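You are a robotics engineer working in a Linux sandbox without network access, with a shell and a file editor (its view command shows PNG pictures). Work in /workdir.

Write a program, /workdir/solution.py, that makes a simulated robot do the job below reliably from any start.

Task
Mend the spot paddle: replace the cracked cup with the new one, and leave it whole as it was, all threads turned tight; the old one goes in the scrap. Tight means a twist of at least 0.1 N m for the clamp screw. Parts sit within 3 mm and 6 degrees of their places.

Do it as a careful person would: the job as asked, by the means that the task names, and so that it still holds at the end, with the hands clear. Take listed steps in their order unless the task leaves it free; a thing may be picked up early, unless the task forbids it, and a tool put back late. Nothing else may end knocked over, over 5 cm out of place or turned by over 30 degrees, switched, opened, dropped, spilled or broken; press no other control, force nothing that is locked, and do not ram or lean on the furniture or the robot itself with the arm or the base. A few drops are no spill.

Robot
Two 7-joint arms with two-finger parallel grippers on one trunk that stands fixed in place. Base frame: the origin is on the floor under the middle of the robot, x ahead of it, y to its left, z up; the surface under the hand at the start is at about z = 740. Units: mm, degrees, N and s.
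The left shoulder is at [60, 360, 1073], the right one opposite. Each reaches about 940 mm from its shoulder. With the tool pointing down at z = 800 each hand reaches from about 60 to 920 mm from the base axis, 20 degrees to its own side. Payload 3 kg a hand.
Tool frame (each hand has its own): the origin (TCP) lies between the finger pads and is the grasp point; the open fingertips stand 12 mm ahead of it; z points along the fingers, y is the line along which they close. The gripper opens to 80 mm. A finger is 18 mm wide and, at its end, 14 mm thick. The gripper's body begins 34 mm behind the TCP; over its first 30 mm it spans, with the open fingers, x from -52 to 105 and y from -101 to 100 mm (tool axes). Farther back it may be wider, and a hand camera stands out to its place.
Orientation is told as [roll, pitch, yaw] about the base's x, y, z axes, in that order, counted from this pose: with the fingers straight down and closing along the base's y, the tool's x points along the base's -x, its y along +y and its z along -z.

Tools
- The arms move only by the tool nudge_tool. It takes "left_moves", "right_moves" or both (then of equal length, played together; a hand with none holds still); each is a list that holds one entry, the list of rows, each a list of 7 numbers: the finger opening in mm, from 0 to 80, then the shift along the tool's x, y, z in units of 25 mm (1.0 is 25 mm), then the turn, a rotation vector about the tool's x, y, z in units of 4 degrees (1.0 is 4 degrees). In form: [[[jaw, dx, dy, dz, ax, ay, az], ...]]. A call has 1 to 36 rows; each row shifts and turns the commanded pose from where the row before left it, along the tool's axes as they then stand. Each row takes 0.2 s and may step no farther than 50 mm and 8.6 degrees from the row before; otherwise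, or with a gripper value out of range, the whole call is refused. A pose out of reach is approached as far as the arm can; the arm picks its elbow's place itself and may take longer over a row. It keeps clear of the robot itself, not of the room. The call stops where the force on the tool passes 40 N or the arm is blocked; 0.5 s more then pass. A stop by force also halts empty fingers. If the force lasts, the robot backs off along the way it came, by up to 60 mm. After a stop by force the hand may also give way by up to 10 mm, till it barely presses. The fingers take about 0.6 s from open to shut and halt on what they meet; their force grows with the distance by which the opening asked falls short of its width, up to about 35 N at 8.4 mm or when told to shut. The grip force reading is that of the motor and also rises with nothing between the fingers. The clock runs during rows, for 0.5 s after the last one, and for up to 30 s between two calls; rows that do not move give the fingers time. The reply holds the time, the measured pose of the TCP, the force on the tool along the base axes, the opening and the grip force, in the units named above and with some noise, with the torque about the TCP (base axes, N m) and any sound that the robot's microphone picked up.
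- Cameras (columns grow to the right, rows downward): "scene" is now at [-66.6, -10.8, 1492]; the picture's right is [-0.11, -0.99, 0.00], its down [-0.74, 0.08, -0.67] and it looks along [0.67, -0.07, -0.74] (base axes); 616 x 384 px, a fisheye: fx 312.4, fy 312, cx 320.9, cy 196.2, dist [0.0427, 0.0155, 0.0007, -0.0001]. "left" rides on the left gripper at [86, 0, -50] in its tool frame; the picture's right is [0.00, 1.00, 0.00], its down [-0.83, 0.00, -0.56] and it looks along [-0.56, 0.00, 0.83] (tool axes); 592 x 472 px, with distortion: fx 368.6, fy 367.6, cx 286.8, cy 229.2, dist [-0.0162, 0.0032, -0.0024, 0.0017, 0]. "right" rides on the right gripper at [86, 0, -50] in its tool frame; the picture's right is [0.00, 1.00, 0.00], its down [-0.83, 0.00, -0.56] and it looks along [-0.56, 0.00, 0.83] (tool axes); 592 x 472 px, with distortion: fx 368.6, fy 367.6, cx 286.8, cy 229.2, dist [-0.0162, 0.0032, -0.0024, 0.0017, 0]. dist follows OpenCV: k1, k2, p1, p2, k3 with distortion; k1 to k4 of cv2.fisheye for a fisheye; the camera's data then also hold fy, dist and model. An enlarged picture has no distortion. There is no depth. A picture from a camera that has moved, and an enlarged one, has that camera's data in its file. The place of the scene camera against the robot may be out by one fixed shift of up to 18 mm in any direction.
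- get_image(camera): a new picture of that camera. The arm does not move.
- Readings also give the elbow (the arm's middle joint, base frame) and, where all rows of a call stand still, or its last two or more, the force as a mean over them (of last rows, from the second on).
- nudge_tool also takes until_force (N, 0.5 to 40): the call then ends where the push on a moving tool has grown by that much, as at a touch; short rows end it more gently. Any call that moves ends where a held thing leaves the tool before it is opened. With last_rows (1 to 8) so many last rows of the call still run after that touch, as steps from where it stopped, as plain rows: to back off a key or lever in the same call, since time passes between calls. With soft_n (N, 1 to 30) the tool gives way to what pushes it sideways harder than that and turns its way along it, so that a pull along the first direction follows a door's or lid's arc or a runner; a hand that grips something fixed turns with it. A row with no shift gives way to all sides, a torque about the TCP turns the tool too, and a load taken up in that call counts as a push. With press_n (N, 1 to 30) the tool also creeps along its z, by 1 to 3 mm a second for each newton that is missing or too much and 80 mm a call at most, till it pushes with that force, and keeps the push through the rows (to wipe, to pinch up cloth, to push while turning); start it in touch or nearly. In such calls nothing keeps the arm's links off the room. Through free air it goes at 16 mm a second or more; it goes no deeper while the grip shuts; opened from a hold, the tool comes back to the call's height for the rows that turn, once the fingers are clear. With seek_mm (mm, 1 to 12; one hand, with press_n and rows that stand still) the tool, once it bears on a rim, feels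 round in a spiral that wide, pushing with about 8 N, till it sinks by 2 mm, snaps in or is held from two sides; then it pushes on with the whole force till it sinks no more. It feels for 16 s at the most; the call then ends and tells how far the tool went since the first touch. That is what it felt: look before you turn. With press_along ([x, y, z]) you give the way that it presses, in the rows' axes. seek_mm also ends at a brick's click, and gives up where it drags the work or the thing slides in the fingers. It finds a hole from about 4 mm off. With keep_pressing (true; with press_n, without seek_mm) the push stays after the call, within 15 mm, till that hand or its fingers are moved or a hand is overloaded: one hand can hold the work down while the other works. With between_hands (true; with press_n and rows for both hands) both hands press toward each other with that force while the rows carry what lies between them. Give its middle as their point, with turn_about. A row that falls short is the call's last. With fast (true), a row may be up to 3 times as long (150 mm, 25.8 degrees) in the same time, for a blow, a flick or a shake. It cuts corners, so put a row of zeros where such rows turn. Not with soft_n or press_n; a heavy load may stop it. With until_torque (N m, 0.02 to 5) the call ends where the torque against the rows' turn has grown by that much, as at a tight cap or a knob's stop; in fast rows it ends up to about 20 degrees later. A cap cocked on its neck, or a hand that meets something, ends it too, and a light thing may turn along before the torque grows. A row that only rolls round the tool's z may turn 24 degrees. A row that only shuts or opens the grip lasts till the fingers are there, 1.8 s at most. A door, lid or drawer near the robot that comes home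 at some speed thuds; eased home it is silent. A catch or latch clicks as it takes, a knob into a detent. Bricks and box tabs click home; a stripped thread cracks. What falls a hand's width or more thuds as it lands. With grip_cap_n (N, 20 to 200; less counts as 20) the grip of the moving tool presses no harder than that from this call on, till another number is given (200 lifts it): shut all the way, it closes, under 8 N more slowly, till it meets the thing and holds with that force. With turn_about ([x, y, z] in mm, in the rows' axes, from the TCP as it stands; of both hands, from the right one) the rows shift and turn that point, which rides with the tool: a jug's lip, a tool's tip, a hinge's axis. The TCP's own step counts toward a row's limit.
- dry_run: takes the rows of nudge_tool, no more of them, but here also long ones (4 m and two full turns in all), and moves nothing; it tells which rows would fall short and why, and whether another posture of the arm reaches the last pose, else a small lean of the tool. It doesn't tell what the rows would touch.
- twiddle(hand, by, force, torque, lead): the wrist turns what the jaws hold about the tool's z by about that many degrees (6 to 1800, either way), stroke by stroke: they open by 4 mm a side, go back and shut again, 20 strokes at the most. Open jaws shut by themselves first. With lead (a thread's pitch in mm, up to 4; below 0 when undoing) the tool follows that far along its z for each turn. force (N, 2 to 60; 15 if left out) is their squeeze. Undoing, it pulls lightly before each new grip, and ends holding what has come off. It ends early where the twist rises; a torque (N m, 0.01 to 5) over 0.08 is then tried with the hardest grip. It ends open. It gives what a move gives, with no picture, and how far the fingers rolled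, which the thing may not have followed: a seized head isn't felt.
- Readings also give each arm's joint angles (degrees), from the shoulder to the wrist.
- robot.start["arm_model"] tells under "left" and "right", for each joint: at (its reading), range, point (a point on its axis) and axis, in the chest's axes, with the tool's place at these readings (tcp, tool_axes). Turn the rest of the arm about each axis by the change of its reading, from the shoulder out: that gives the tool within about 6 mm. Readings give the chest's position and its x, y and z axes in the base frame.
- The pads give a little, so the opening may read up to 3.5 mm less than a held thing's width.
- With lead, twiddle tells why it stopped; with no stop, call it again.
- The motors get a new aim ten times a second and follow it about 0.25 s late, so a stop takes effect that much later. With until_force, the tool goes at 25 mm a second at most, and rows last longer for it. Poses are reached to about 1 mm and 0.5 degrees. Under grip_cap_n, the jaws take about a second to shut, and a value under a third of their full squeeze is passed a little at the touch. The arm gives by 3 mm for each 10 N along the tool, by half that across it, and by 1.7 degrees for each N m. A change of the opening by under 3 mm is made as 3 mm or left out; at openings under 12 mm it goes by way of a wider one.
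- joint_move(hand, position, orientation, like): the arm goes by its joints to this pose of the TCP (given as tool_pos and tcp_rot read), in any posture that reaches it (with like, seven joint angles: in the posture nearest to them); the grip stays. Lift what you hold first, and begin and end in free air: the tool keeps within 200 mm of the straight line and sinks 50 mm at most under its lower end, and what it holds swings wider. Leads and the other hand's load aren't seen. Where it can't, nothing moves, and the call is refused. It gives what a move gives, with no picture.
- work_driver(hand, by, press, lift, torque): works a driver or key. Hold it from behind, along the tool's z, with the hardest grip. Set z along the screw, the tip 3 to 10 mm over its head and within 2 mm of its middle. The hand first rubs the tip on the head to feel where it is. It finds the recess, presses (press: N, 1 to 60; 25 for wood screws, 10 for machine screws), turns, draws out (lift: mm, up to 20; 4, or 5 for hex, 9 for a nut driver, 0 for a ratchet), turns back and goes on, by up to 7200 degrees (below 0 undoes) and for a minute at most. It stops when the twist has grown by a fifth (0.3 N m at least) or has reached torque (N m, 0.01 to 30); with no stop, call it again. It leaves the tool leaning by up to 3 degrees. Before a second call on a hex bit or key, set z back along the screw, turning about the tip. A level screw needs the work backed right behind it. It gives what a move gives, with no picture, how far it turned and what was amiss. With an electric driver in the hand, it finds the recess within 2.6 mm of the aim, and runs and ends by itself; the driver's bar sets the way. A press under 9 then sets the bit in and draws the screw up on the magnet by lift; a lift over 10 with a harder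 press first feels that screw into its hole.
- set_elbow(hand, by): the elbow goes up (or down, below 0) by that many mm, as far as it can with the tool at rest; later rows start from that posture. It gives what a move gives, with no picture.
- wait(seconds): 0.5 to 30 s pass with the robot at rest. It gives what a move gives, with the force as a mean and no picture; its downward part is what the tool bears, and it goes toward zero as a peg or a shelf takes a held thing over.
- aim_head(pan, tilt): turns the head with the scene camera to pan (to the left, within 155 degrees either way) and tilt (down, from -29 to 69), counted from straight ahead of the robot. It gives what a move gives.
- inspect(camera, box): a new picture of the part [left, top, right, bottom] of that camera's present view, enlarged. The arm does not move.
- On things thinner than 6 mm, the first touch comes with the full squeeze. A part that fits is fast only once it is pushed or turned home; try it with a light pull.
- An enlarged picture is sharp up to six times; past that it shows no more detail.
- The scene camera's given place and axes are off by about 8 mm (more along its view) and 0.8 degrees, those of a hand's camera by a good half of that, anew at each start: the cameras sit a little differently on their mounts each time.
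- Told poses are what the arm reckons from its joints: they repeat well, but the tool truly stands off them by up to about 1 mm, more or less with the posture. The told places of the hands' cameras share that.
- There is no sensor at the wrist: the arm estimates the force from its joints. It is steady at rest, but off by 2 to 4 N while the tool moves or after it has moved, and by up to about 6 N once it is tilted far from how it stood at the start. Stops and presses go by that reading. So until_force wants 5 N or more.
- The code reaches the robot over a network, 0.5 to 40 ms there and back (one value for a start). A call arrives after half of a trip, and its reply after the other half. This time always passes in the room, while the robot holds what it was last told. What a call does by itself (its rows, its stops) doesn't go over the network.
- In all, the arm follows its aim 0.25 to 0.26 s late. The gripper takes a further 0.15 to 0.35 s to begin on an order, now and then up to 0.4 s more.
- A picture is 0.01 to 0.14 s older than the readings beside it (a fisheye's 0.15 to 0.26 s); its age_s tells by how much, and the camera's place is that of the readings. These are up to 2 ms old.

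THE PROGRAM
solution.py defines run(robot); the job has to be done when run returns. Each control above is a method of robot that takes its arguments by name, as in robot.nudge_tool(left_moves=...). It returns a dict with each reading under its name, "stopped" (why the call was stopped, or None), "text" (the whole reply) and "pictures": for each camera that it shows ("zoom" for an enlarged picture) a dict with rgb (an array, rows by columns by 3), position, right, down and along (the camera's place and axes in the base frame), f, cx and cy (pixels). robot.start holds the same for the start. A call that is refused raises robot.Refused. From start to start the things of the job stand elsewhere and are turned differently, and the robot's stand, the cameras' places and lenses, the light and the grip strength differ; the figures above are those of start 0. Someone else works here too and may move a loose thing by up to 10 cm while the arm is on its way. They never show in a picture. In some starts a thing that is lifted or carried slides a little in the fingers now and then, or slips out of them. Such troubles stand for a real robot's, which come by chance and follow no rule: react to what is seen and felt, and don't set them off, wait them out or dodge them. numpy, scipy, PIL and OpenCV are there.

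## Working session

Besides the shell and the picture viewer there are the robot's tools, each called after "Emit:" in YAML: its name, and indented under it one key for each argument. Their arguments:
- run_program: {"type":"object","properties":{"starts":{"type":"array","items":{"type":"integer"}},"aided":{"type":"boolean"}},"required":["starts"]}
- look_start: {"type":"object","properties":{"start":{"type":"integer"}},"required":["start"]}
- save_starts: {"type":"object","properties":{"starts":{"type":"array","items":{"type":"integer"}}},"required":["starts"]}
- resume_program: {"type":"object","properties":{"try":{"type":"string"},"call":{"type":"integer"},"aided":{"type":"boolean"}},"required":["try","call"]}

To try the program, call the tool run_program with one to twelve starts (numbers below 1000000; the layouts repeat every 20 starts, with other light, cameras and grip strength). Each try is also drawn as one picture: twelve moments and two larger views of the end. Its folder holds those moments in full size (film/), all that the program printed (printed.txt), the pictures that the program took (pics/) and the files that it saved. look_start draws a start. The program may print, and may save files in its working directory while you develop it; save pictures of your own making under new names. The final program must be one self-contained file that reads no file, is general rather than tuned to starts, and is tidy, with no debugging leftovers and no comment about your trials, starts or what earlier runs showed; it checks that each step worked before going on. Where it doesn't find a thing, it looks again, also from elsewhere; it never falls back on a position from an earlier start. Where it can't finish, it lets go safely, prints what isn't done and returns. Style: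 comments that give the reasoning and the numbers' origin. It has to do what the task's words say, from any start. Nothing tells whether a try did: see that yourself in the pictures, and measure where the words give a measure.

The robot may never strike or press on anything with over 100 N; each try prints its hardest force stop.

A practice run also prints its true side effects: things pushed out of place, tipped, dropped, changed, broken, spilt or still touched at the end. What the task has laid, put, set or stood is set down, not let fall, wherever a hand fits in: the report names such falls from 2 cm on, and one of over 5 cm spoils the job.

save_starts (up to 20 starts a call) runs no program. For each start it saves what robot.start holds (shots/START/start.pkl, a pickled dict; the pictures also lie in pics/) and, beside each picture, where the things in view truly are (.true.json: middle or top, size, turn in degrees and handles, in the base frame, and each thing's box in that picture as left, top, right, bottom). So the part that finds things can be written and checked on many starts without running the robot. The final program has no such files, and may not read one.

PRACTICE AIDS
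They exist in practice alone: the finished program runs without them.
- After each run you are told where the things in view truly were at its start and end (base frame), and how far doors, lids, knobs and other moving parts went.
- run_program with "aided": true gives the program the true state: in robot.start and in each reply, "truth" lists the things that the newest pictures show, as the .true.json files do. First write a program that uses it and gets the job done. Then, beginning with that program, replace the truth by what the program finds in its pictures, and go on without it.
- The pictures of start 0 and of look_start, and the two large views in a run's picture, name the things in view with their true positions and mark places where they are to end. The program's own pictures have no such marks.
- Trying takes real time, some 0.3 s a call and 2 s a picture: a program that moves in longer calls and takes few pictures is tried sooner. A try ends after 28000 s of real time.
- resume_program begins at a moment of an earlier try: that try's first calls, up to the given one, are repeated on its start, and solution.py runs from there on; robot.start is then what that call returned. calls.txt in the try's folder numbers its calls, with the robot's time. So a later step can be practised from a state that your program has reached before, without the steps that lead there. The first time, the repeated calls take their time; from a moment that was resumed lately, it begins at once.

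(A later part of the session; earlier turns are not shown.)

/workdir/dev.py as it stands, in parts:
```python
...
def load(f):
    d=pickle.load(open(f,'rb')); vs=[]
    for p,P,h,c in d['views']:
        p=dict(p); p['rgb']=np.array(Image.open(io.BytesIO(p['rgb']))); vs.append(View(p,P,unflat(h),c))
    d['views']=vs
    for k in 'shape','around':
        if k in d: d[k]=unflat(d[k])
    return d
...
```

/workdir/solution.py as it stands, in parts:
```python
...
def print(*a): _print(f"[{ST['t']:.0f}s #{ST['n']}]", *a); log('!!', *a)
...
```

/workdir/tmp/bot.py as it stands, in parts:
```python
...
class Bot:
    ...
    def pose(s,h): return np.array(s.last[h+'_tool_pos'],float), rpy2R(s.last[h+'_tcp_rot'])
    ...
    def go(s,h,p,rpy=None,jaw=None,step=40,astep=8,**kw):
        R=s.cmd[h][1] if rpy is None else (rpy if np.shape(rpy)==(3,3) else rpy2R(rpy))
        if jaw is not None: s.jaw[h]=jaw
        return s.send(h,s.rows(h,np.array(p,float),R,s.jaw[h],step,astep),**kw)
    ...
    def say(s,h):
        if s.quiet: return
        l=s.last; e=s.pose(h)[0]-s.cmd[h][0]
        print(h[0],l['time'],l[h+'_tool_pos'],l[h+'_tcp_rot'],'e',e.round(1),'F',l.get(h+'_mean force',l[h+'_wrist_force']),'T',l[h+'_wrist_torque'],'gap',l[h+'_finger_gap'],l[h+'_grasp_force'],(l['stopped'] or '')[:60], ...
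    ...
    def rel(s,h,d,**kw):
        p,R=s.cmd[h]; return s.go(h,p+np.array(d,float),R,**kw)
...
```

Emit:
run_program:
  starts: [162,163,165,168,160,164,166,167,169,172,161,178]
  aided: true

```text
start 162: the program ran to its end; ended at 269 s after 187 calls; force stops 0; side effects: none; picture: runs/041_start162/film.png
truly, at the start (base frame, mm): new cup middle [695.0, 250.0, 765.0], turned -90.0 degrees; rubber pad strip middle [555.0, 50.0, 794.0], turned -90.0 degrees; clamp bar middle [555.0, 50.0, 801.0], turned -90.0 degrees; screw cover middle [555.0, 50.0, 813.0], turned -90.0 degrees; cracked cup middle [514.0, 50.0, 783.0], turned -90.0 degrees; scrap top [675.0, -90.0, 752.0], turned -90.0 degrees; red scrap tray middle [675.0, -90.0, 760.0], turned -90.0 degrees; cross screwdriver middle [535.0, -208.0, 763.0], turned 0.0 degrees; paddle carrier middle [527.0, 50.0, 780.0], turned -90.0 degrees; spot paddle board middle [585.0, 50.0, 756.0], turned -90.0 degrees; spot paddle leaflet middle [881.0, 18.0, 873.0], turned -87.0 degrees
truly, at the end (base frame, mm): new cup middle [694.0, 250.0, 765.0], turned -90.0 degrees; rubber pad strip middle [555.0, 50.0, 794.0], turned -90.0 degrees; clamp bar middle [555.0, 50.0, 801.0], turned -90.0 degrees; screw cover middle [555.0, 50.0, 813.0], turned -90.0 degrees; cracked cup middle [514.0, 50.0, 783.0], turned -90.0 degrees; scrap top [675.0, -90.0, 752.0], turned -90.0 degrees
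cpu 7

start 163: the program ran to its end; ended at 165 s after 147 calls; force stops 0; side effects: none; picture: runs/041_start163/film.png
truly, at the start (base frame, mm): new cup middle [523.0, 139.0, 765.0], turned -83.0 degrees; clamp bar middle [405.0, 0.0, 801.0], turned -90.0 degrees; screw cover middle [405.0, 0.0, 813.0], turned -90.0 degrees; cracked cup middle [364.0, 0.0, 783.0], turned -90.0 degrees; scrap top [525.0, -140.0, 752.0], turned -90.0 degrees; red scrap tray middle [525.0, -140.0, 760.0], turned -90.0 degrees; cross screwdriver middle [385.0, -258.0, 763.0], turned 0.0 degrees; spot paddle leaflet middle [745.0, -25.0, 873.0], turned -85.0 degrees; grey sorting bin middle [900.0, -395.0, 767.0], turned -90.0 degrees; paddle carrier middle [377.0, 0.0, 780.0], turned -90.0 degrees; spot paddle board middle [435.0, 0.0, 756.0], turned -90.0 degrees
truly, at the end (base frame, mm): new cup middle [523.0, 139.0, 765.0], turned -83.0 degrees; clamp bar middle [405.0, 0.0, 801.0], turned -90.0 degrees; screw cover middle [405.0, 0.0, 813.0], turned -90.0 degrees; cracked cup middle [364.0, 0.0, 783.0], turned -90.0 degrees; scrap top [525.0, -140.0, 752.0], turned -90.0 degrees; cross screwdriver middle [386.0, -262.0, 763.0], turned 0.0 degrees; red scrap tray middle [525.0, -140.0, 760.0], turned -90.0 degrees; paddle carrier middle [377.0, 0.0, 780.0], turned -90.0 degrees; spot paddle board middle [435.0, 0.0, 756.0], turned -90.0 degrees; sponge middle [590.0, 770.0, 820.0]; disinfectant spray middle [580.0, 917.0, 917.0], turned 0.0 degrees
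truly, parts that move: disinfectant spray trigger turns from 0 (shut) to 22 (open) degrees: -0 at the start, -0 to -0 on the way, -0 at the end
[125s #91] Trying again: the hand did not get to the screwdriver.
[129s #97] Trying again: the hand did not get to the screwdriver.
[133s #103] Trying again: the hand did not get to the screwdriver.
[138s #109] Trying again: the hand did not get to the screwdriver.
[142s #115] Trying again: the hand did not get to the screwdriver.
[146s #121] Trying again: the hand did not get to the screwdriver.
[151s #127] Trying again: the hand did not get to the screwdriver.
[155s #133] Trying again: the hand did not get to the screwdriver.
[160s #139] Trying again: the hand did not get to the screwdriver.
[164s #145] Trying again: the hand did not get to the screwdriver.
ome)
    ~~~~~~~^^^^^^^^^^^^^^^^
  File "solution.py", line 1571, in bring
    def bring(self, *a): ST['fresh'] = True; return _bring(self, *a)
                                                    ~~~~~~^^^^^^^^^^
  File "solution.py", line 1546, in g
    log(f"> {name}", *[x.name if hasattr(x, 'name') else f"{x.base.name} {as_nudge(x.offset)}" if isinstance(x, Place) else as_nudge(x.tool) if isinstance(x, Grip) else x for x in a if not isinstance(x, list)]); return f(self, *a, **k)
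                                                                                                                                                                                                                           ~^^^^^^^^^^^^^^^
  File "solution.py", line 1206, in bring
    raise Trouble(f"the {thing.name} could not be put in its place")
<run_path>.Trouble: the screwdriver could not be put in its place

cpu 4

start 165: the program ran to its end; ended at 164 s after 147 calls; force stops 0; side effects: none; picture: runs/041_start165/film.png
truly, at the start (base frame, mm): new cup middle [485.0, 229.0, 765.0], turned -173.0 degrees; rubber pad strip middle [405.0, -50.0, 794.0], turned -90.0 degrees; clamp bar middle [405.0, -50.0, 801.0], turned -90.0 degrees; screw cover middle [405.0, -50.0, 813.0], turned -90.0 degrees; cracked cup middle [364.0, -50.0, 783.0], turned -90.0 degrees; scrap top [525.0, -190.0, 752.0], turned -90.0 degrees; red scrap tray middle [525.0, -190.0, 760.0], turned -90.0 degrees; cross screwdriver middle [385.0, -308.0, 763.0], turned 0.0 degrees; spot paddle leaflet middle [726.0, 7.0, 873.0], turned -92.0 degrees; paddle carrier middle [377.0, -50.0, 780.0], turned -90.0 degrees; spot paddle board middle [435.0, -50.0, 756.0], turned -90.0 degrees
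truly, at the end (base frame, mm): new cup middle [485.0, 229.0, 765.0], turned -173.0 degrees; clamp bar middle [405.0, -50.0, 801.0], turned -90.0 degrees; screw cover middle [405.0, -50.0, 813.0], turned -90.0 degrees; cracked cup middle [364.0, -50.0, 783.0], turned -90.0 degrees; scrap top [525.0, -190.0, 752.0], turned -90.0 degrees; cross screwdriver middle [415.0, -306.0, 763.0], turned -1.0 degrees; red scrap tray middle [525.0, -190.0, 760.0], turned -90.0 degrees; paddle carrier middle [377.0, -50.0, 780.0], turned -90.0 degrees; spot paddle board middle [435.0, -50.0, 756.0], turned -90.0 degrees; sponge middle [590.0, 720.0, 820.0]; disinfectant spray middle [580.0, 867.0, 917.0], turned 0.0 degrees
truly, parts that move: disinfectant spray trigger turns from 0 (shut) to 22 (open) degrees: -0 at the start, -0 to -0 on the way, -0 at the end
[123s #91] Trying again: the hand did not get to the screwdriver.
[127s #97] Trying again: the hand did not get to the screwdriver.
[132s #103] Trying again: the hand did not get to the screwdriver.
[136s #109] Trying again: the hand did not get to the screwdriver.
[141s #115] Trying again: the hand did not get to the screwdriver.
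[145s #121] Trying again: the hand did not get to the screwdriver.
[150s #127] Trying again: the hand did not get to the screwdriver.
[154s #133] Trying again: the hand did not get to the screwdriver.
[158s #139] Trying again: the hand did not get to the screwdriver.
[163s #145] Trying again: the hand did not get to the screwdriver.
ome)
    ~~~~~~~^^^^^^^^^^^^^^^^
  File "solution.py", line 1571, in bring
    def bring(self, *a): ST['fresh'] = True; return _bring(self, *a)
                                                    ~~~~~~^^^^^^^^^^
  File "solution.py", line 1546, in g
    log(f"> {name}", *[x.name if hasattr(x, 'name') else f"{x.base.name} {as_nudge(x.offset)}" if isinstance(x, Place) else as_nudge(x.tool) if isinstance(x, Grip) else x for x in a if not isinstance(x, list)]); return f(self, *a, **k)
                                                                                                                                                                                                                           ~^^^^^^^^^^^^^^^
  File "solution.py", line 1206, in bring
    raise Trouble(f"the {thing.name} could not be put in its place")
<run_path>.Trouble: the screwdriver could not be put in its place

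cpu 4

start 168: the program ran to its end; ended at 206 s after 135 calls; force stops 0; side effects: none; picture: runs/041_start168/film.png
truly, at the start (base frame, mm): new cup middle [647.0, 48.0, 765.0], turned -126.0 degrees; rubber pad strip middle [505.0, -100.0, 794.0], turned -90.0 degrees; clamp bar middle [505.0, -100.0, 801.0], turned -90.0 degrees; screw cover middle [505.0, -100.0, 813.0], turned -90.0 degrees; cracked cup middle [464.0, -100.0, 783.0], turned -90.0 degrees; scrap top [625.0, -240.0, 752.0], turned -90.0 degrees; paddle carrier middle [477.0, -100.0, 780.0], turned -90.0 degrees; cross screwdriver middle [485.0, -358.0, 763.0], turned 0.0 degrees; spot paddle board middle [535.0, -100.0, 756.0], turned -90.0 degrees; red scrap tray middle [625.0, -240.0, 760.0], turned -90.0 degrees; spot paddle leaflet middle [836.0, -73.0, 873.0], turned -90.0 degrees
truly, at the end (base frame, mm): new cup middle [647.0, 48.0, 765.0], turned -126.0 degrees; rubber pad strip middle [505.0, -100.0, 794.0], turned -90.0 degrees; clamp bar middle [505.0, -100.0, 801.0], turned -90.0 degrees; screw cover middle [505.0, -100.0, 813.0], turned -90.0 degrees; cracked cup middle [464.0, -100.0, 783.0], turned -90.0 degrees; scrap top [625.0, -240.0, 752.0], turned -90.0 degrees; cross screwdriver middle [485.0, -356.0, 763.0], turned -1.0 degrees; sponge middle [690.0, 670.0, 820.0]; disinfectant spray middle [680.0, 817.0, 917.0], turned 0.0 degrees
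truly, parts that move: disinfectant spray trigger turns from 0 (shut) to 22 (open) degrees: -0 at the start, -0 to -0 on the way, -0 at the end
[36s #22] Trying again: the screwdriver slipped out of the fingers.
cpu 8

start 160: the program ran to its end; ended at 270 s after 186 calls; force stops 0; side effects: none; picture: runs/041_start160/film.png
truly, at the start (base frame, mm): new cup middle [595.0, 250.0, 765.0], turned -90.0 degrees; rubber pad strip middle [455.0, 50.0, 794.0], turned -90.0 degrees; clamp bar middle [455.0, 50.0, 801.0], turned -90.0 degrees; screw cover middle [455.0, 50.0, 813.0], turned -90.0 degrees; cracked cup middle [414.0, 50.0, 783.0], turned -90.0 degrees; scrap top [575.0, -90.0, 752.0], turned -90.0 degrees; cross screwdriver middle [435.0, -208.0, 763.0], turned 0.0 degrees; red scrap tray middle [575.0, -90.0, 760.0], turned -90.0 degrees; paddle carrier middle [427.0, 50.0, 780.0], turned -90.0 degrees; spot paddle board middle [485.0, 50.0, 756.0], turned -90.0 degrees; spot paddle leaflet middle [786.0, 60.0, 873.0], turned -86.0 degrees
truly, at the end (base frame, mm): new cup middle [594.0, 250.0, 765.0], turned -90.0 degrees; rubber pad strip middle [455.0, 50.0, 794.0], turned -90.0 degrees; clamp bar middle [455.0, 50.0, 801.0], turned -90.0 degrees; screw cover middle [455.0, 50.0, 813.0], turned -90.0 degrees; cracked cup middle [414.0, 50.0, 783.0], turned -90.0 degrees; scrap top [575.0, -90.0, 752.0], turned -90.0 degrees; sponge middle [640.0, 820.0, 820.0]
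truly, parts that move: disinfectant spray trigger turns from 0 (shut) to 22 (open) degrees: -0 at the start, -0 to -0 on the way, -0 at the end
cpu 7

start 164: the program ran to its end; ended at 146 s after 111 calls; force stops 0; side effects: none; picture: runs/041_start164/film.png
truly, at the start (base frame, mm): new cup middle [669.0, 193.0, 765.0], turned -109.0 degrees; rubber pad strip middle [505.0, -100.0, 794.0], turned -90.0 degrees; clamp bar middle [505.0, -100.0, 801.0], turned -90.0 degrees; screw cover middle [505.0, -100.0, 813.0], turned -90.0 degrees; cracked cup middle [464.0, -100.0, 783.0], turned -90.0 degrees; scrap top [625.0, -240.0, 752.0], turned -90.0 degrees; cross screwdriver middle [485.0, -358.0, 763.0], turned 0.0 degrees; red scrap tray middle [625.0, -240.0, 760.0], turned -90.0 degrees; paddle carrier middle [477.0, -100.0, 780.0], turned -90.0 degrees; spot paddle board middle [535.0, -100.0, 756.0], turned -90.0 degrees; spot paddle leaflet middle [861.0, -134.0, 873.0], turned -95.0 degrees
truly, at the end (base frame, mm): new cup middle [669.0, 193.0, 765.0], turned -109.0 degrees; clamp bar middle [505.0, -100.0, 801.0], turned -90.0 degrees; screw cover middle [505.0, -100.0, 813.0], turned -90.0 degrees; cracked cup middle [465.0, -100.0, 783.0], turned -90.0 degrees; scrap top [626.0, -240.0, 752.0], turned -90.0 degrees; cross screwdriver middle [577.0, -279.0, 775.0], turned 176.0 degrees; red scrap tray middle [626.0, -240.0, 760.0], turned -90.0 degrees; spot paddle board middle [535.0, -100.0, 756.0], turned -90.0 degrees; paddle carrier middle [477.0, -100.0, 780.0], turned -90.0 degrees; spot paddle leaflet middle [861.0, -134.0, 873.0], turned -95.0 degrees; sponge middle [690.0, 670.0, 820.0]; disinfectant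 spray middle [680.0, 817.0, 917.0], turned 0.0 degrees
[61s #37] Trying again: the screwdriver slipped out of the fingers.
[88s #55] Trying again: the fingers met something beside the screwdriver.
[94s #61] Trying again: the fingers met something beside the screwdriver.
[101s #67] Trying again: the fingers met something beside the screwdriver.
[107s #73] Trying again: the fingers met something beside the screwdriver.
[113s #79] Trying again: the fingers met something beside the screwdriver.
[119s #85] Trying again: the fingers met something beside the screwdriver.
[126s #91] Trying again: the fingers met something beside the screwdriver.
[132s #97] Trying again: the fingers met something beside the screwdriver.
[138s #103] Trying again: the fingers met something beside the screwdriver.
[144s #109] Trying again: the fingers met something beside the screwdriver.
ome)
    ~~~~~~~^^^^^^^^^^^^^^^^
  File "solution.py", line 1571, in bring
    def bring(self, *a): ST['fresh'] = True; return _bring(self, *a)
                                                    ~~~~~~^^^^^^^^^^
  File "solution.py", line 1546, in g
    log(f"> {name}", *[x.name if hasattr(x, 'name') else f"{x.base.name} {as_nudge(x.offset)}" if isinstance(x, Place) else as_nudge(x.tool) if isinstance(x, Grip) else x for x in a if not isinstance(x, list)]); return f(self, *a, **k)
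                                                                                                                                                                                                                           ~^^^^^^^^^^^^^^^
  File "solution.py", line 1206, in bring
    raise Trouble(f"the {thing.name} could not be put in its place")
<run_path>.Trouble: the screwdriver could not be put in its place

cpu 8

start 166: the program ran to its end; ended at 271 s after 186 calls; force stops 0; side effects: none; picture: runs/041_start166/film.png
truly, at the start (base frame, mm): new cup middle [597.0, 69.0, 765.0], turned -128.0 degrees; rubber pad strip middle [455.0, -50.0, 794.0], turned -90.0 degrees; clamp bar middle [455.0, -50.0, 801.0], turned -90.0 degrees; screw cover middle [455.0, -50.0, 813.0], turned -90.0 degrees; cracked cup middle [414.0, -50.0, 783.0], turned -90.0 degrees; scrap top [575.0, -190.0, 752.0], turned -90.0 degrees; cross screwdriver middle [435.0, -308.0, 763.0], turned 0.0 degrees; red scrap tray middle [575.0, -190.0, 760.0], turned -90.0 degrees; paddle carrier middle [427.0, -50.0, 780.0], turned -90.0 degrees; spot paddle board middle [485.0, -50.0, 756.0], turned -90.0 degrees; spot paddle leaflet middle [797.0, -92.0, 873.0], turned -86.0 degrees
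truly, at the end (base frame, mm): new cup middle [597.0, 69.0, 765.0], turned -128.0 degrees; rubber pad strip middle [455.0, -50.0, 794.0], turned -90.0 degrees; clamp bar middle [455.0, -50.0, 801.0], turned -90.0 degrees; screw cover middle [455.0, -50.0, 813.0], turned -90.0 degrees; cracked cup middle [414.0, -50.0, 783.0], turned -90.0 degrees; scrap top [575.0, -190.0, 752.0], turned -90.0 degrees; sponge middle [640.0, 720.0, 820.0]; cross screwdriver middle [435.0, -305.0, 763.0], turned 0.0 degrees; disinfectant spray middle [630.0, 867.0, 917.0], turned 0.0 degrees
truly, parts that move: disinfectant spray trigger turns from 0 (shut) to 22 (open) degrees: -0 at the start, -0 to -0 on the way, -0 at the end
cpu 7

start 167: the program ran to its end; ended at 277 s after 188 calls; force stops 0; side effects: none; picture: runs/041_start167/film.png
truly, at the start (base frame, mm): new cup middle [591.0, 112.0, 765.0], turned 88.0 degrees; rubber pad strip middle [455.0, 0.0, 794.0], turned -90.0 degrees; clamp bar middle [455.0, 0.0, 801.0], turned -90.0 degrees; screw cover middle [455.0, 0.0, 813.0], turned -90.0 degrees; cracked cup middle [414.0, 0.0, 783.0], turned -90.0 degrees; scrap top [575.0, -140.0, 752.0], turned -90.0 degrees; cross screwdriver middle [435.0, -258.0, 763.0], turned 0.0 degrees; red scrap tray middle [575.0, -140.0, 760.0], turned -90.0 degrees; paddle carrier middle [427.0, 0.0, 780.0], turned -90.0 degrees; spot paddle board middle [485.0, 0.0, 756.0], turned -90.0 degrees; spot paddle leaflet middle [824.0, -36.0, 873.0], turned -87.0 degrees
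truly, at the end (base frame, mm): new cup middle [591.0, 112.0, 765.0], turned 88.0 degrees; clamp bar middle [455.0, 0.0, 801.0], turned -90.0 degrees; screw cover middle [455.0, 0.0, 813.0], turned -90.0 degrees; cracked cup middle [414.0, 0.0, 783.0], turned -90.0 degrees; scrap top [575.0, -140.0, 752.0], turned -90.0 degrees; sponge middle [640.0, 770.0, 820.0]; cross screwdriver middle [423.0, -253.0, 763.0], turned 0.0 degrees
[247s #169] Trying again: the screwdriver slipped out of the fingers.
cpu 9

start 169: the program ran to its end; ended at 267 s after 186 calls; force stops 0; side effects: none; picture: runs/041_start169/film.png
truly, at the start (base frame, mm): new cup middle [595.0, 200.0, 765.0], turned -90.0 degrees; clamp bar middle [455.0, 0.0, 801.0], turned -90.0 degrees; screw cover middle [455.0, 0.0, 813.0], turned -90.0 degrees; cracked cup middle [414.0, 0.0, 783.0], turned -90.0 degrees; scrap top [575.0, -140.0, 752.0], turned -90.0 degrees; red scrap tray middle [575.0, -140.0, 760.0], turned -90.0 degrees; spot paddle leaflet middle [779.0, -4.0, 873.0], turned -92.0 degrees; cross screwdriver middle [435.0, -258.0, 763.0], turned 0.0 degrees; spot paddle board middle [485.0, 0.0, 756.0], turned -90.0 degrees; paddle carrier middle [427.0, 0.0, 780.0], turned -90.0 degrees
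truly, at the end (base frame, mm): new cup middle [594.0, 200.0, 765.0], turned -90.0 degrees; clamp bar middle [455.0, 0.0, 801.0], turned -90.0 degrees; screw cover middle [455.0, 0.0, 813.0], turned -90.0 degrees; cracked cup middle [414.0, 0.0, 783.0], turned -90.0 degrees; scrap top [575.0, -140.0, 752.0], turned -90.0 degrees; sponge middle [640.0, 770.0, 820.0]; cross screwdriver middle [437.0, -256.0, 763.0], turned -1.0 degrees
cpu 7

start 172: the program ran to its end; ended at 165 s after 147 calls; force stops 0; side effects: none; picture: runs/041_start172/film.png
truly, at the start (base frame, mm): new cup middle [535.0, 118.0, 765.0], turned -173.0 degrees; rubber pad strip middle [405.0, 0.0, 794.0], turned -90.0 degrees; clamp bar middle [405.0, 0.0, 801.0], turned -90.0 degrees; screw cover middle [405.0, 0.0, 813.0], turned -90.0 degrees; cracked cup middle [364.0, 0.0, 783.0], turned -90.0 degrees; scrap top [525.0, -140.0, 752.0], turned -90.0 degrees; red scrap tray middle [525.0, -140.0, 760.0], turned -90.0 degrees; spot paddle leaflet middle [760.0, -50.0, 873.0], turned -87.0 degrees; cross screwdriver middle [385.0, -258.0, 763.0], turned 0.0 degrees; spot paddle board middle [435.0, 0.0, 756.0], turned -90.0 degrees; paddle carrier middle [377.0, 0.0, 780.0], turned -90.0 degrees
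truly, at the end (base frame, mm): new cup middle [535.0, 118.0, 765.0], turned -173.0 degrees; rubber pad strip middle [405.0, 0.0, 794.0], turned -90.0 degrees; clamp bar middle [405.0, 0.0, 801.0], turned -90.0 degrees; screw cover middle [405.0, 0.0, 813.0], turned -90.0 degrees; cracked cup middle [364.0, 0.0, 783.0], turned -90.0 degrees; scrap top [525.0, -140.0, 752.0], turned -90.0 degrees; cross screwdriver middle [387.0, -262.0, 763.0], turned 0.0 degrees; red scrap tray middle [525.0, -140.0, 760.0], turned -90.0 degrees; paddle carrier middle [377.0, 0.0, 780.0], turned -90.0 degrees; spot paddle board middle [435.0, 0.0, 756.0], turned -90.0 degrees; sponge middle [590.0, 770.0, 820.0]; disinfectant spray middle [580.0, 917.0, 917.0], turned 0.0 degrees
[124s #91] Trying again: the hand did not get to the screwdriver.
[128s #97] Trying again: the hand did not get to the screwdriver.
[133s #103] Trying again: the hand did not get to the screwdriver.
[137s #109] Trying again: the hand did not get to the screwdriver.
[141s #115] Trying again: the hand did not get to the screwdriver.
[146s #121] Trying again: the hand did not get to the screwdriver.
[150s #127] Trying again: the hand did not get to the screwdriver.
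[154s #133] Trying again: the hand did not get to the screwdriver.
[159s #139] Trying again: the hand did not get to the screwdriver.
[163s #145] Trying again: the hand did not get to the screwdriver.
ome)
    ~~~~~~~^^^^^^^^^^^^^^^^
  File "solution.py", line 1571, in bring
    def bring(self, *a): ST['fresh'] = True; return _bring(self, *a)
                                                    ~~~~~~^^^^^^^^^^
  File "solution.py", line 1546, in g
    log(f"> {name}", *[x.name if hasattr(x, 'name') else f"{x.base.name} {as_nudge(x.offset)}" if isinstance(x, Place) else as_nudge(x.tool) if isinstance(x, Grip) else x for x in a if not isinstance(x, list)]); return f(self, *a, **k)
                                                                                                                                                                                                                           ~^^^^^^^^^^^^^^^
  File "solution.py", line 1206, in bring
    raise Trouble(f"the {thing.name} could not be put in its place")
<run_path>.Trouble: the screwdriver could not be put in its place

cpu 4

start 161: the program ran to its end; ended at 276 s after 186 calls; force stops 0; side effects: none; picture: runs/041_start161/film.png
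truly, at the start (base frame, mm): new cup middle [629.0, -31.0, 765.0], turned 11.0 degrees; rubber pad strip middle [505.0, -50.0, 794.0], turned -90.0 degrees; clamp bar middle [505.0, -50.0, 801.0], turned -90.0 degrees; screw cover middle [505.0, -50.0, 813.0], turned -90.0 degrees; cracked cup middle [464.0, -50.0, 783.0], turned -90.0 degrees; scrap top [625.0, -190.0, 752.0], turned -90.0 degrees; cross screwdriver middle [485.0, -308.0, 763.0], turned 0.0 degrees; red scrap tray middle [625.0, -190.0, 760.0], turned -90.0 degrees; paddle carrier middle [477.0, -50.0, 780.0], turned -90.0 degrees; spot paddle board middle [535.0, -50.0, 756.0], turned -90.0 degrees; spot paddle leaflet middle [836.0, -3.0, 873.0], turned -94.0 degrees
truly, at the end (base frame, mm): new cup middle [629.0, -31.0, 765.0], turned 11.0 degrees; rubber pad strip middle [505.0, -50.0, 794.0], turned -90.0 degrees; clamp bar middle [505.0, -50.0, 801.0], turned -90.0 degrees; screw cover middle [505.0, -50.0, 813.0], turned -90.0 degrees; cracked cup middle [464.0, -50.0, 783.0], turned -90.0 degrees; scrap top [625.0, -190.0, 752.0], turned -90.0 degrees; cross screwdriver middle [483.0, -305.0, 763.0], turned -1.0 degrees; sponge middle [690.0, 720.0, 820.0]; disinfectant spray middle [680.0, 867.0, 917.0], turned 0.0 degrees
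cpu 7

start 178: the program ran to its end; ended at 272 s after 186 calls; force stops 0; side effects: none; picture: runs/041_start178/film.png
truly, at the start (base frame, mm): new cup middle [535.0, 109.0, 765.0], turned 159.0 degrees; rubber pad strip middle [405.0, 50.0, 794.0], turned -90.0 degrees; clamp bar middle [405.0, 50.0, 801.0], turned -90.0 degrees; screw cover middle [405.0, 50.0, 813.0], turned -90.0 degrees; cracked cup middle [364.0, 50.0, 783.0], turned -90.0 degrees; scrap top [525.0, -90.0, 752.0], turned -90.0 degrees; cross screwdriver middle [385.0, -208.0, 763.0], turned 0.0 degrees; red scrap tray middle [525.0, -90.0, 760.0], turned -90.0 degrees; paddle carrier middle [377.0, 50.0, 780.0], turned -90.0 degrees; spot paddle board middle [435.0, 50.0, 756.0], turned -90.0 degrees; spot paddle leaflet middle [728.0, 102.0, 873.0], turned -92.0 degrees
truly, at the end (base frame, mm): new cup middle [535.0, 109.0, 765.0], turned 159.0 degrees; rubber pad strip middle [405.0, 50.0, 794.0], turned -90.0 degrees; clamp bar middle [405.0, 50.0, 801.0], turned -90.0 degrees; screw cover middle [405.0, 50.0, 813.0], turned -90.0 degrees; cracked cup middle [364.0, 50.0, 783.0], turned -90.0 degrees; scrap top [525.0, -90.0, 752.0], turned -90.0 degrees; sponge middle [590.0, 820.0, 820.0]; disinfectant spray trigger middle [580.0, 930.0, 979.0], turned to -0.0 degrees (shut 0.0, open 22.0)
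truly, parts that move: disinfectant spray trigger turns from 0 (shut) to 22 (open) degrees: -0 at the start, -0 to -0 on the way, -0 at the end
cpu 7
```

```bash
cd /workdir; for s in 162 163 165 168 160 164 166 167 169 172 161 178; do echo -n "$s: "; grep -E "^TRU" runs/041_start$s/log.txt | sed -E 's/TRU +([a-z]+) \[ *([^]]*)\] ([0-9]+) gap.*/\1(\2 t\3)/; s/  */ /g; s/picked/p/; s/twisted/tw/; s/over/o/' | tr '\n' ' '; echo; done; cat runs/041_*/log.txt | grep STRAIN | awk '{n[$2]++; s[$2]+=$3; q[$2]+=$3*$3; if($3>m[$2])m[$2]=$3} END{for(k in n) print k, n[k], s[k]/n[k], sqrt(q[k]/n[k]-(s[k]/n[k])^2), m[k]}'
```

```text
162: p(-66.8 0.7 -1.6 t0) up(1.1 -0.2 68.3 t83) o(0.5 -0.3 68.1 t83) tw(0.6 0.5 68.8 t89) p(-67.1 1. -1. t0) up(1.3 -0. 69.3 t83) o(1.5 -0.3 68.7 t83) p(-67.4 0.6 -0.9 t0) up(1.6 -0.1 69.6 t83) o(1.8 -0.3 69.8 t84) 
163: p(-68.6 -0.2 -1.1 t0) up(1.3 -0.2 69.7 t83) o(1.5 -0.5 70.3 t83) tw(0.7 -0.8 69.8 t89) 
165: p(-67.9 0.2 -1.2 t0) up(1.3 -0.8 68.7 t84) o(1.2 -0.5 68.5 t84) tw(1.6 -0.7 68.5 t88) 
168: p(-66.3 0.9 -1.2 t0) p(-66. -1.1 -3.9 t22) up(0.2 -0.4 67.8 t84) o(0.4 -0.1 67.7 t84) p(-69.4 0.1 -1.1 t0) up(1.2 -0.1 70.9 t83) o(1.2 -0.4 71.1 t83) 
160: p(-67.5 0.3 -1.3 t0) up(1. -0.2 69.6 t83) o(1.2 0. 68.9 t83) tw(1. -0.1 68.8 t89) p(-69.8 -0. -1.5 t0) up(-0. -0.4 71.2 t84) o(0.6 -1.2 71.6 t84) p(-67.7 -0.1 -1.5 t0) up(1.1 -0.2 69.7 t83) o(1.9 -0.8 69. t84) 
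164: p(-70.5 0.6 -1. t0) up(1.8 -1. 70.5 t84) 
166: p(-66.5 -0.9 -1.4 t0) up(0.4 0.3 68. t83) o(0.5 0.6 68.9 t83) tw(1.1 -0.1 68.3 t89) p(-68.3 0.4 -0.4 t0) up(0.6 0.3 70.6 t83) o(0.9 0.4 70.4 t84) p(-67.5 -0.7 -0.5 t0) up(0.6 -0.2 69.5 t83) o(0.9 0.4 69.3 t83) 
167: p(-69.3 0.2 -1.9 t0) up(1. -0.7 70. t84) o(1.2 -0.1 70.3 t84) tw(0.8 -0.7 70.5 t89) p(-67.4 -0.1 -1.4 t0) up(1.2 -0.7 69. t84) o(1. 0.2 68.9 t84) p(-68.6 -0.1 -0.9 t0) up(1.2 0. 70.6 t84) o(0.8 -0.4 71. t84) 
169: p(-67.2 0.5 -1.2 t0) up(1.2 -0.1 69.7 t83) o(0.7 -0.6 69.5 t83) tw(1.8 -0.5 68.9 t89) p(-67.2 -0.8 -0.5 t0) up(1.7 -0.4 69.3 t84) o(1.2 0. 68.6 t84) p(-67.2 -0.2 -0.6 t0) up(0.8 0.3 69. t83) o(0.8 0.2 68.9 t83) 
172: p(-70.2 0.4 -0.8 t0) up(1. 0.1 70.5 t84) o(1. -0. 71.5 t84) tw(0.8 -0.7 71.1 t89) 
161: p(-69. 0.6 -1.3 t0) up(0.3 -0.5 70.6 t83) o(0.7 -0.1 70.3 t83) tw(1. 0. 69.9 t89) p(-68.8 0.6 -1.5 t0) up(0.5 0.3 70.2 t84) o(0.5 0. 70.1 t84) p(-66.6 -0.2 -0.8 t1) up(0.8 0.1 69.1 t84) o(0.5 -0.2 70. t84) 
178: p(-67.4 0.2 -1.1 t0) up(1.5 -0.2 69.7 t84) o(1.5 -0.2 69.9 t84) tw(1.8 -0.4 70.4 t89) p(-67. -0.8 -1.5 t0) up(1.3 -0. 69.1 t84) o(0.7 0.1 69.5 t84) p(-67.8 -0.8 -1. t0) up(1.6 0.1 71.7 t83) o(2. -0.1 71. t84) 
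1 60 0.0113333 0.0645101 0.2
12 100 0.014 0.0654064 0.14
```

```bash
cd /workdir && f(){ cut -c1-190 | sed 's/  */ /g'; }; grep -B12 -A2 -m1 "did not get to" runs/041_start163/log.txt | f; echo; for s in 168 164 167; do grep -B9 -m1 "slipped" runs/041_start$s/log.txt | f; echo; done
```

```text
 80 112.8 r [341.5, -258.4, 848.5] [0.1, -9.1, -0.5] F[-1.3, -1.7, 4.9] T0.14 [] gap 31.9 j7 65.9 
 81 113.9 r [333.7, -258.4, 833.5] [0.1, -7.0, -0.5] F[1.5, -2.1, 2.5] T0.25 [] gap 31.9 j7 63.9 
 82 114.9 r [331.1, -258.4, 827.4] [0.0, -6.0, -0.3] F[-0.5, -1.9, 2.5] T0.39 [] gap 31.9 j7 61.5 
 83 115.6 r [331.1, -258.6, 827.3] [0.0, -5.9, -0.3] F[-0.4, -1.9, 2.8] T0.36 [] gap 31.9 j7 61.0 
 84 116.6 r [331.2, -258.8, 823.4] [-0.1, -5.9, -0.4] F[3.4, 0.0, 2.5] T0.39 [] gap 31.9 j7 62.4 
 85 119.9 r [331.1, -259.0, 818.5] [0.2, -5.2, -0.4] F[1.2, -2.4, -1.0] T0.23 [] gap 31.9 j7 57.6 
 86 121.0 r [331.1, -259.0, 818.5] [0.2, -5.2, -0.4] F[1.0, -2.4, -0.4] T0.24 [] gap 49.8 j7 57.6 
 87 121.7 r [331.1, -259.0, 818.5] [0.2, -5.2, -0.4] F[0.9, -2.4, -0.3] T0.22 [] gap 49.8 j7 57.6 
 88 122.5 r [331.1, -259.0, 818.5] [0.2, -5.2, -0.4] F[0.9, -2.5, -0.4] T0.24 [] gap 49.8 j7 57.6 
 89 123.2 r [331.1, -259.0, 818.5] [0.2, -5.2, -0.4] F[0.8, -2.4, -0.3] T0.24 [] gap 49.8 j7 57.6 
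 90 123.9 r [331.1, -259.0, 818.5] [0.2, -5.2, -0.4] F[1.1, -2.4, -0.2] T0.25 [] gap 49.8 j7 57.6 
 91 124.6 r [331.1, -259.0, 818.5] [0.2, -5.2, -0.4] F[1.0, -2.4, -0.2] T0.26 [] gap 49.8 j7 57.6 
!! Trying again: the hand did not get to the screwdriver.
 92 125.4 r [331.1, -259.0, 818.5] [0.2, -5.2, -0.4] F[1.0, -2.4, -0.3] T0.24 [] gap 49.8 j7 57.6 
 93 126.1 r [331.1, -259.0, 818.5] [0.2, -5.2, -0.4] F[1.0, -2.5, -0.3] T0.25 [] gap 49.8 j7 57.6 

 15 29.7 r [418.5, -358.1, 765.2] [0.0, 2.2, -0.6] F[-0.2, -1.5, 1.8] T0.02 [] gap 32.4 j7 15.1 
 16 30.6 r [418.0, -358.0, 774.0] [0.0, 2.3, -0.5] F[1.4, -1.1, -1.5] T0.03 [] gap 32.4 j7 13.8 
 17 31.5 r [418.5, -357.7, 783.1] [0.0, 2.3, -0.6] F[-0.3, 0.8, -0.2] T-0.08 [] gap 32.4 j7 12.3 
 18 32.4 r [417.9, -358.3, 791.6] [0.0, 2.3, -0.6] F[0.6, 1.2, 0.0] T-0.02 [] gap 32.4 j7 10.6 
 19 33.3 r [417.7, -358.2, 800.5] [0.0, 2.3, -0.6] F[0.5, -1.2, -1.4] T-0.16 [] gap 32.4 j7 8.7 
TRU picked [-66.3 0.9 -1.2] 0 gap 32.4 model [-67.7 0. 0.8] tip [-169.7 0. 0.8]
> stand_up right
 21 34.5 r [427.2, -353.4, 850.0] [-0.2, 3.6, 6.9] F[-0.2, 0.4, -1.8] T-0.05 [] gap 0.0 j7 -5.3 row 5 (right hand): the held thing left the tool; the commanded pose i 
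 22 36.1 r [427.4, -353.4, 849.8] [-0.1, 3.6, 6.7] F[-0.3, -0.2, -1.8] T-0.06 [] gap 0.0 j7 -5.2 
!! Trying again: the screwdriver slipped out of the fingers.

 29 52.8 r [543.4, -258.0, 908.6] [0.2, 12.3, 179.9] F[0.8, -1.0, 0.0] T0.21 [] gap 31.9 j7 -152.5 
 30 54.1 r [527.2, -258.0, 915.1] [0.1, 9.5, 179.9] F[0.8, 0.2, -1.6] T0.14 [] gap 31.9 j7 -161.3 
 31 55.2 r [509.8, -257.5, 920.2] [0.0, 6.5, 180.0] F[1.0, 0.2, 0.1] T0.27 [] gap 31.9 j7 -168.3 
 32 56.4 r [493.1, -257.8, 923.8] [0.0, 3.3, 179.9] F[0.4, 0.4, -0.6] T0.08 [] gap 31.9 j7 -172.4 
 33 57.5 r [475.2, -257.4, 924.9] [0.1, 0.6, 179.9] F[1.3, -0.3, -2.3] T0.13 [] gap 31.9 j7 -174.9 
 34 58.2 r [481.2, -257.8, 925.5] [0.2, 0.0, 179.9] F[-1.0, -0.3, -1.3] T0.07 [] gap 31.9 j7 -173.8 
TRU up [ 1.8 -1. 70.5] 84 gap 31.9 model [ 0. 0. 68.1] tip [ -0. 0. 170.1]
 36 59.5 r [481.4, -249.4, 998.3] [0.2, 0.2, 179.9] F[-0.3, -0.9, -0.2] T-0.01 [] gap 0.0 j7 -179.1 row 5 (right hand): the held thing left the tool; the commanded pose i 
 37 61.0 r [481.4, -249.4, 998.3] [0.1, 0.1, 179.9] F[-0.2, -0.8, -0.1] T-0.04 [] gap 0.0 j7 -179.1 
!! Trying again: the screwdriver slipped out of the fingers.

HELD v10 screwdriver 0.81 [-6.7 0. -4.3 0.1 2.7 -0. ] ERR [ 2.6 -0.4 -0.3] yaw -86.8 tilt 87/84 tip [ -1.4 0.1 174.6] grasp [ 6.6 -0. 2.8]
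TRU over [ 0.8 -0.4 71. ] 84 gap 31.9 model [ 3.4 0. 72.7] tip [ -1.4 0.1 174.6]
> bring right screwdriver board [-121.2 -257.7 16.9 0. 2.3 -0.7]
> put right board [-121.2 -257.7 16.9 0. 2.3 -0.7]
> lay_down right
 166 243.6 r [468.8, -258.4, 935.4] [-0.1, -22.2, -0.4] F[1.3, -0.7, -0.8] T0.16 [] gap 31.9 j7 58.6 
HELD v11 screwdriver 0.73 [-0.2 -0.1 -0.4 -0. 0. -0. ] ERR [-1.5 0.4 -2.4] yaw -89.5 tilt 65/62 tip [ -1.2 0.2 175. ] grasp [6.8 0.1 3.2]
 168 245.7 r [468.5, -259.0, 923.4] [-0.2, -22.2, -0.4] F[-0.3, 0.3, -0.5] T0.05 [] gap 0.0 j7 60.9 row 7 (right hand): the held thing left the tool; the commanded pose i 
 169 247.2 r [468.6, -258.9, 923.4] [-0.2, -22.2, -0.4] F[-0.1, 0.5, -0.6] T0.04 [] gap 0.0 j7 60.9 
!! Trying again: the screwdriver slipped out of the fingers.
```

```bash
cd /workdir && grep -A16 -m1 "> lay_down" runs/041_start163/log.txt | cut -c1-130 | sed 's/  */ /g'
cat > tmp/e1.py <<'EOF'

def run(robot):
    b=Bot(robot); h='right'
    print(robot.start.get('text','')[:900])
    def J(): print('   J',b.last['right_joint angles'],b.last['right_elbow'])
    J(); b.jaw[h]=50
    print(robot.dry_run(right_moves=[[[50,0,0,-1,0,0,0]]])['text'][:700])
    print(robot.dry_run(right_moves=[[[50,0,0,1,0,0,0]]])['text'][:700])
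    b.last=robot.set_elbow(hand=h,by=100); b.cmd[h]=b.pose(h); b.say(h); J()
    b.rel(h,[0,0,30]); J()
    b.rel(h,[-20,0,-30]); J()
    b.last=robot.joint_move(hand=h,position=[420,-400,1000],orientation=[0,0,0]); b.cmd[h]=b.pose(h); b.say(h); J()
    b.go(h,[315,-258,850],[0,0,0]); J()
    b.go(h,[315,-258,800],[0,0,0]); J()
EOF
cat tmp/bot.py tmp/e1.py > solution.py; python - <<'EOF'
import pickle,glob
f=sorted(glob.glob('/workdir/shots/*/start.pkl'))[0]; d=pickle.load(open(f,'rb'))
print([j['range'] for j in d['arm_model']['right']['joints']] if 'joints' in d['arm_model']['right'] else d['arm_model']['right'])
EOF
```

```text
> lay_down right
 72 102.5 r [420.8, -259.2, 936.1] [-0.1, -21.4, -0.1] F[2.3, -2.4, -2.0] T0.23 [] gap 31.9 j7 65.8 
HELD v3 screwdriver 0.8 [-0.5 0.1 -0.2 0. 0.2 0. ] ERR [-4.1 0.8 -0.9] yaw -89.1 tilt 65/62 tip [ -2.1 0.1 173.3] grasp [9
 74 106.1 r [421.3, -258.9, 911.1] [-0.1, -21.4, -0.1] F[1.4, -2.1, -2.2] T0.12 [] gap 31.9 j7 71.9 
 75 107.2 r [406.5, -259.2, 905.6] [0.0, -19.9, -0.4] F[1.4, -3.5, 2.9] T-0.05 [] gap 31.9 j7 71.0 
 76 108.3 r [391.0, -258.6, 897.5] [-0.1, -17.7, -0.5] F[0.8, -2.6, 3.6] T0.09 [] gap 31.9 j7 70.0 
 77 109.4 r [376.5, -258.8, 887.4] [0.0, -15.6, -0.4] F[-1.4, -1.1, 5.5] T0.06 [] gap 31.9 j7 69.0 
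 78 110.5 r [363.3, -258.3, 876.3] [0.0, -13.2, -0.5] F[-2.8, -1.9, 6.8] T0.04 [] gap 31.9 j7 67.0 
 79 111.7 r [352.4, -258.7, 862.7] [0.0, -11.3, -0.5] F[0.7, -1.6, 3.5] T0.07 [] gap 31.9 j7 66.6 
 80 112.8 r [341.5, -258.4, 848.5] [0.1, -9.1, -0.5] F[-1.3, -1.7, 4.9] T0.14 [] gap 31.9 j7 65.9 
 81 113.9 r [333.7, -258.4, 833.5] [0.1, -7.0, -0.5] F[1.5, -2.1, 2.5] T0.25 [] gap 31.9 j7 63.9 
 82 114.9 r [331.1, -258.4, 827.4] [0.0, -6.0, -0.3] F[-0.5, -1.9, 2.5] T0.39 [] gap 31.9 j7 61.5 
 83 115.6 r [331.1, -258.6, 827.3] [0.0, -5.9, -0.3] F[-0.4, -1.9, 2.8] T0.36 [] gap 31.9 j7 61.0 
 84 116.6 r [331.2, -258.8, 823.4] [-0.1, -5.9, -0.4] F[3.4, 0.0, 2.5] T0.39 [] gap 31.9 j7 62.4 
 85 119.9 r [331.1, -259.0, 818.5] [0.2, -5.2, -0.4] F[1.2, -2.4, -1.0] T0.23 [] gap 31.9 j7 57.6 
 86 121.0 r [331.1, -259.0, 818.5] [0.2, -5.2, -0.4] F[1.0, -2.4, -0.4] T0.24 [] gap 49.8 j7 57.6 
 87 121.7 r [331.1, -259.0, 818.5] [0.2, -5.2, -0.4] F[0.9, -2.4, -0.3] T0.22 [] gap 49.8 j7 57.6 
{'at': [9.94, 8.89, 4.46, 117.01, -0.84, 54.12, 14.85], 'range': [[-164.0, 164.0], [-99.0, 99.0], [-164.0, 164.0], [6.0, 174.0], [-164.0, 164.0], [-33.0, 179.0], [-209.0, 119.0]], 'point': [[60.0, -360.0, 0.0], [60.0, -360.0, 0.0], [108.1, -351.6, 312.2], [187.0, -331.2, 299.5], [534.9, -240.4, 141.4], [534.9, -240.4, 141.4], [619.9, -217.8, 34.4]], 'axis': [[0.0, 0.0, 1.0], [-0.1726, 0.985, 0.0], [0.1521, 0.0267, 0.988], [-0.2477, 0.9688, 0.012], [0.7834, 0.2075, -0.5859], [-0.256, 0.9667, 0.0001], [0.0002, 0.0002, -1.0]], 'slides': [False, False, False, False, False, False, False], 'tcp': [620.0, -217.8, -65.6], 'tool_axes': [[-1.0, 0.0004, -0.0002], [0.0004, 1.0, 0.0002], [0.0002, 0.0002, -1.0]]}
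```

Emit:
resume_program:
  try: "041_start163"
  call: 87
  aided: true

```text
start 163: the program ran to its end; ended at 128 s after 8 calls; force stops 1, the hardest at 120 N; side effects: none; picture: runs/042_start163/film.png
truly, at the start (base frame, mm): new cup middle [523.0, 139.0, 765.0], turned -83.0 degrees; clamp bar middle [405.0, 0.0, 801.0], turned -90.0 degrees; screw cover middle [405.0, 0.0, 813.0], turned -90.0 degrees; cracked cup middle [364.0, 0.0, 783.0], turned -90.0 degrees; scrap top [525.0, -140.0, 752.0], turned -90.0 degrees; red scrap tray middle [525.0, -140.0, 760.0], turned -90.0 degrees; cross screwdriver middle [385.0, -258.0, 763.0], turned 0.0 degrees; spot paddle leaflet middle [745.0, -25.0, 873.0], turned -85.0 degrees; grey sorting bin middle [900.0, -395.0, 767.0], turned -90.0 degrees; paddle carrier middle [377.0, 0.0, 780.0], turned -90.0 degrees; spot paddle board middle [435.0, 0.0, 756.0], turned -90.0 degrees
truly, at the end (base frame, mm): new cup middle [523.0, 139.0, 765.0], turned -83.0 degrees; clamp bar middle [405.0, 0.0, 801.0], turned -90.0 degrees; screw cover middle [405.0, 0.0, 813.0], turned -90.0 degrees; cracked cup middle [364.0, 0.0, 783.0], turned -90.0 degrees; scrap top [525.0, -140.0, 752.0], turned -90.0 degrees; cross screwdriver middle [394.0, -274.0, 763.0], turned 16.0 degrees; red scrap tray middle [525.0, -140.0, 760.0], turned -90.0 degrees; paddle carrier middle [377.0, 0.0, 780.0], turned -90.0 degrees; spot paddle board middle [435.0, 0.0, 756.0], turned -90.0 degrees; sponge middle [590.0, 770.0, 820.0]; disinfectant spray middle [580.0, 917.0, 917.0], turned 0.0 degrees
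truly, parts that move: disinfectant spray trigger turns from 0 (shut) to 22 (open) degrees: -0 at the start, -0 to -0 on the way, -0 at the end
time: 121.7
left_tool_pos: [419.3, 559.7, 1050.0]
left_tcp_rot: [0.0, 0.0, 0.0]
left_wrist_force: [1.3, 0.5, -0.9]
left_wrist_torque: [-0.13, 0.07, 0.19]
left_finger_gap: 80.2
left_grasp_force: 0.1
left_joint angles: [-7.3, -23.9, -20.8, 145.1, -9.8, 57.8, -21.2]
left_elbow: [-1.0, 382.0, 1393.0]
right_tool_pos: [331.3, -259.0, 818.4]
right_tcp_rot: [0.2, -5.2, -0.4]
right_wrist_force: [0.9, -2.4, -0.3]
right_wrist_torque: [0.17, 0.21, 0.22]
right_finger_gap: 49.8
right_grasp_force: 0.1
right_joint angles: [-111.6, 2.4, 118.4, 173.9, -50.6, 3.2, 57.6]
right_elbow: [137.1, -362.2, 1390.1]
right hand out of reach, approached as far as the arm can: row 1 (row 1: the arm would meet the robot's body; short by 8.0 mm and 0.0 degrees)
right joints allow a turn about the tool's z of: [60.0, 0.0]
chest position: [-0.1, -0.0, 1073.2]
chest axes: [[1.0, 0.0, 0.0], [0.0, 1.0, 0.0], [0.0, 0.0, 1.0]]

   J [-111.6, 2.4, 118.4, 173.9, -50.6, 3.2, 57.6] [137.1, -362.2, 1390.1]
right hand would fall short: row 1 (row 1: the arm would meet the robot's body; short by 25.0 mm and 0.0 degrees; another posture of the arm reaches the last pose)
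every row is in reach
r 122.6 [331.3, -259.0, 818.4] [0.2, -5.2, -0.4] e [0. 0. 0.] F [0.9, -2.4, -0.2] T [0.2, 0.21, 0.24] gap 49.8 0.0  
   J [-111.6, 2.4, 118.4, 173.9, -50.6, 3.2, 57.6] [137.1, -362.2, 1390.1]
r 123.3 [331.3, -259.0, 818.4] [0.2, -5.2, -0.4] e [  0.   0. -30.] F [1.0, -2.4, -0.3] T [0.19, 0.23, 0.25] gap 49.8 0.1  
   J [-111.6, 2.4, 118.4, 173.9, -50.6, 3.2, 57.6] [137.1, -362.2, 1390.1]
r 124.6 [315.9, -258.8, 795.8] [0.1, -5.4, -0.5] e [  4.6   0.2 -22.6] F [2.3, -1.4, -0.8] T [0.12, 0.22, 0.22] gap 49.8 0.0  
   J [-122.8, -9.3, 129.0, 171.3, -69.1, -7.1, 76.6] [168.9, -309.0, 1376.0]
r 126.1 [341.9, -307.1, 798.5] [-8.2, -4.4, 0.3] e [0. 0. 0.] F [1.8, 0.2, -0.9] T [-0.18, 0.19, -0.09] gap 49.8 0.1 stopped (right hand): the force on the tool passed its limit 
   J [-117.9, -6.6, 120.8, 170.9, -57.1, 3.2, 60.2] [158.9, -324.1, 1381.9]
r 127.0 [326.1, -277.6, 828.3] [-3.5, -1.9, 0.0] e [ 11.1 -19.6 -21.7] F [1.1, -2.3, 0.7] T [0.09, 0.19, -0.09] gap 49.8 0.1  
   J [-116.7, 11.1, 120.7, 173.8, -52.8, 16.7, 55.8] [114.0, -410.0, 1391.1]
r 128.0 [327.2, -279.1, 810.5] [-3.5, -1.9, 0.0] e [ 12.2 -21.1  10.5] F [2.7, -1.0, -1.2] T [0.03, 0.37, 0.2] gap 49.8 0.1  
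   J [-110.7, 2.0, 117.3, 173.9, -44.6, 7.8, 50.9] [138.1, -360.8, 1390.0]
```

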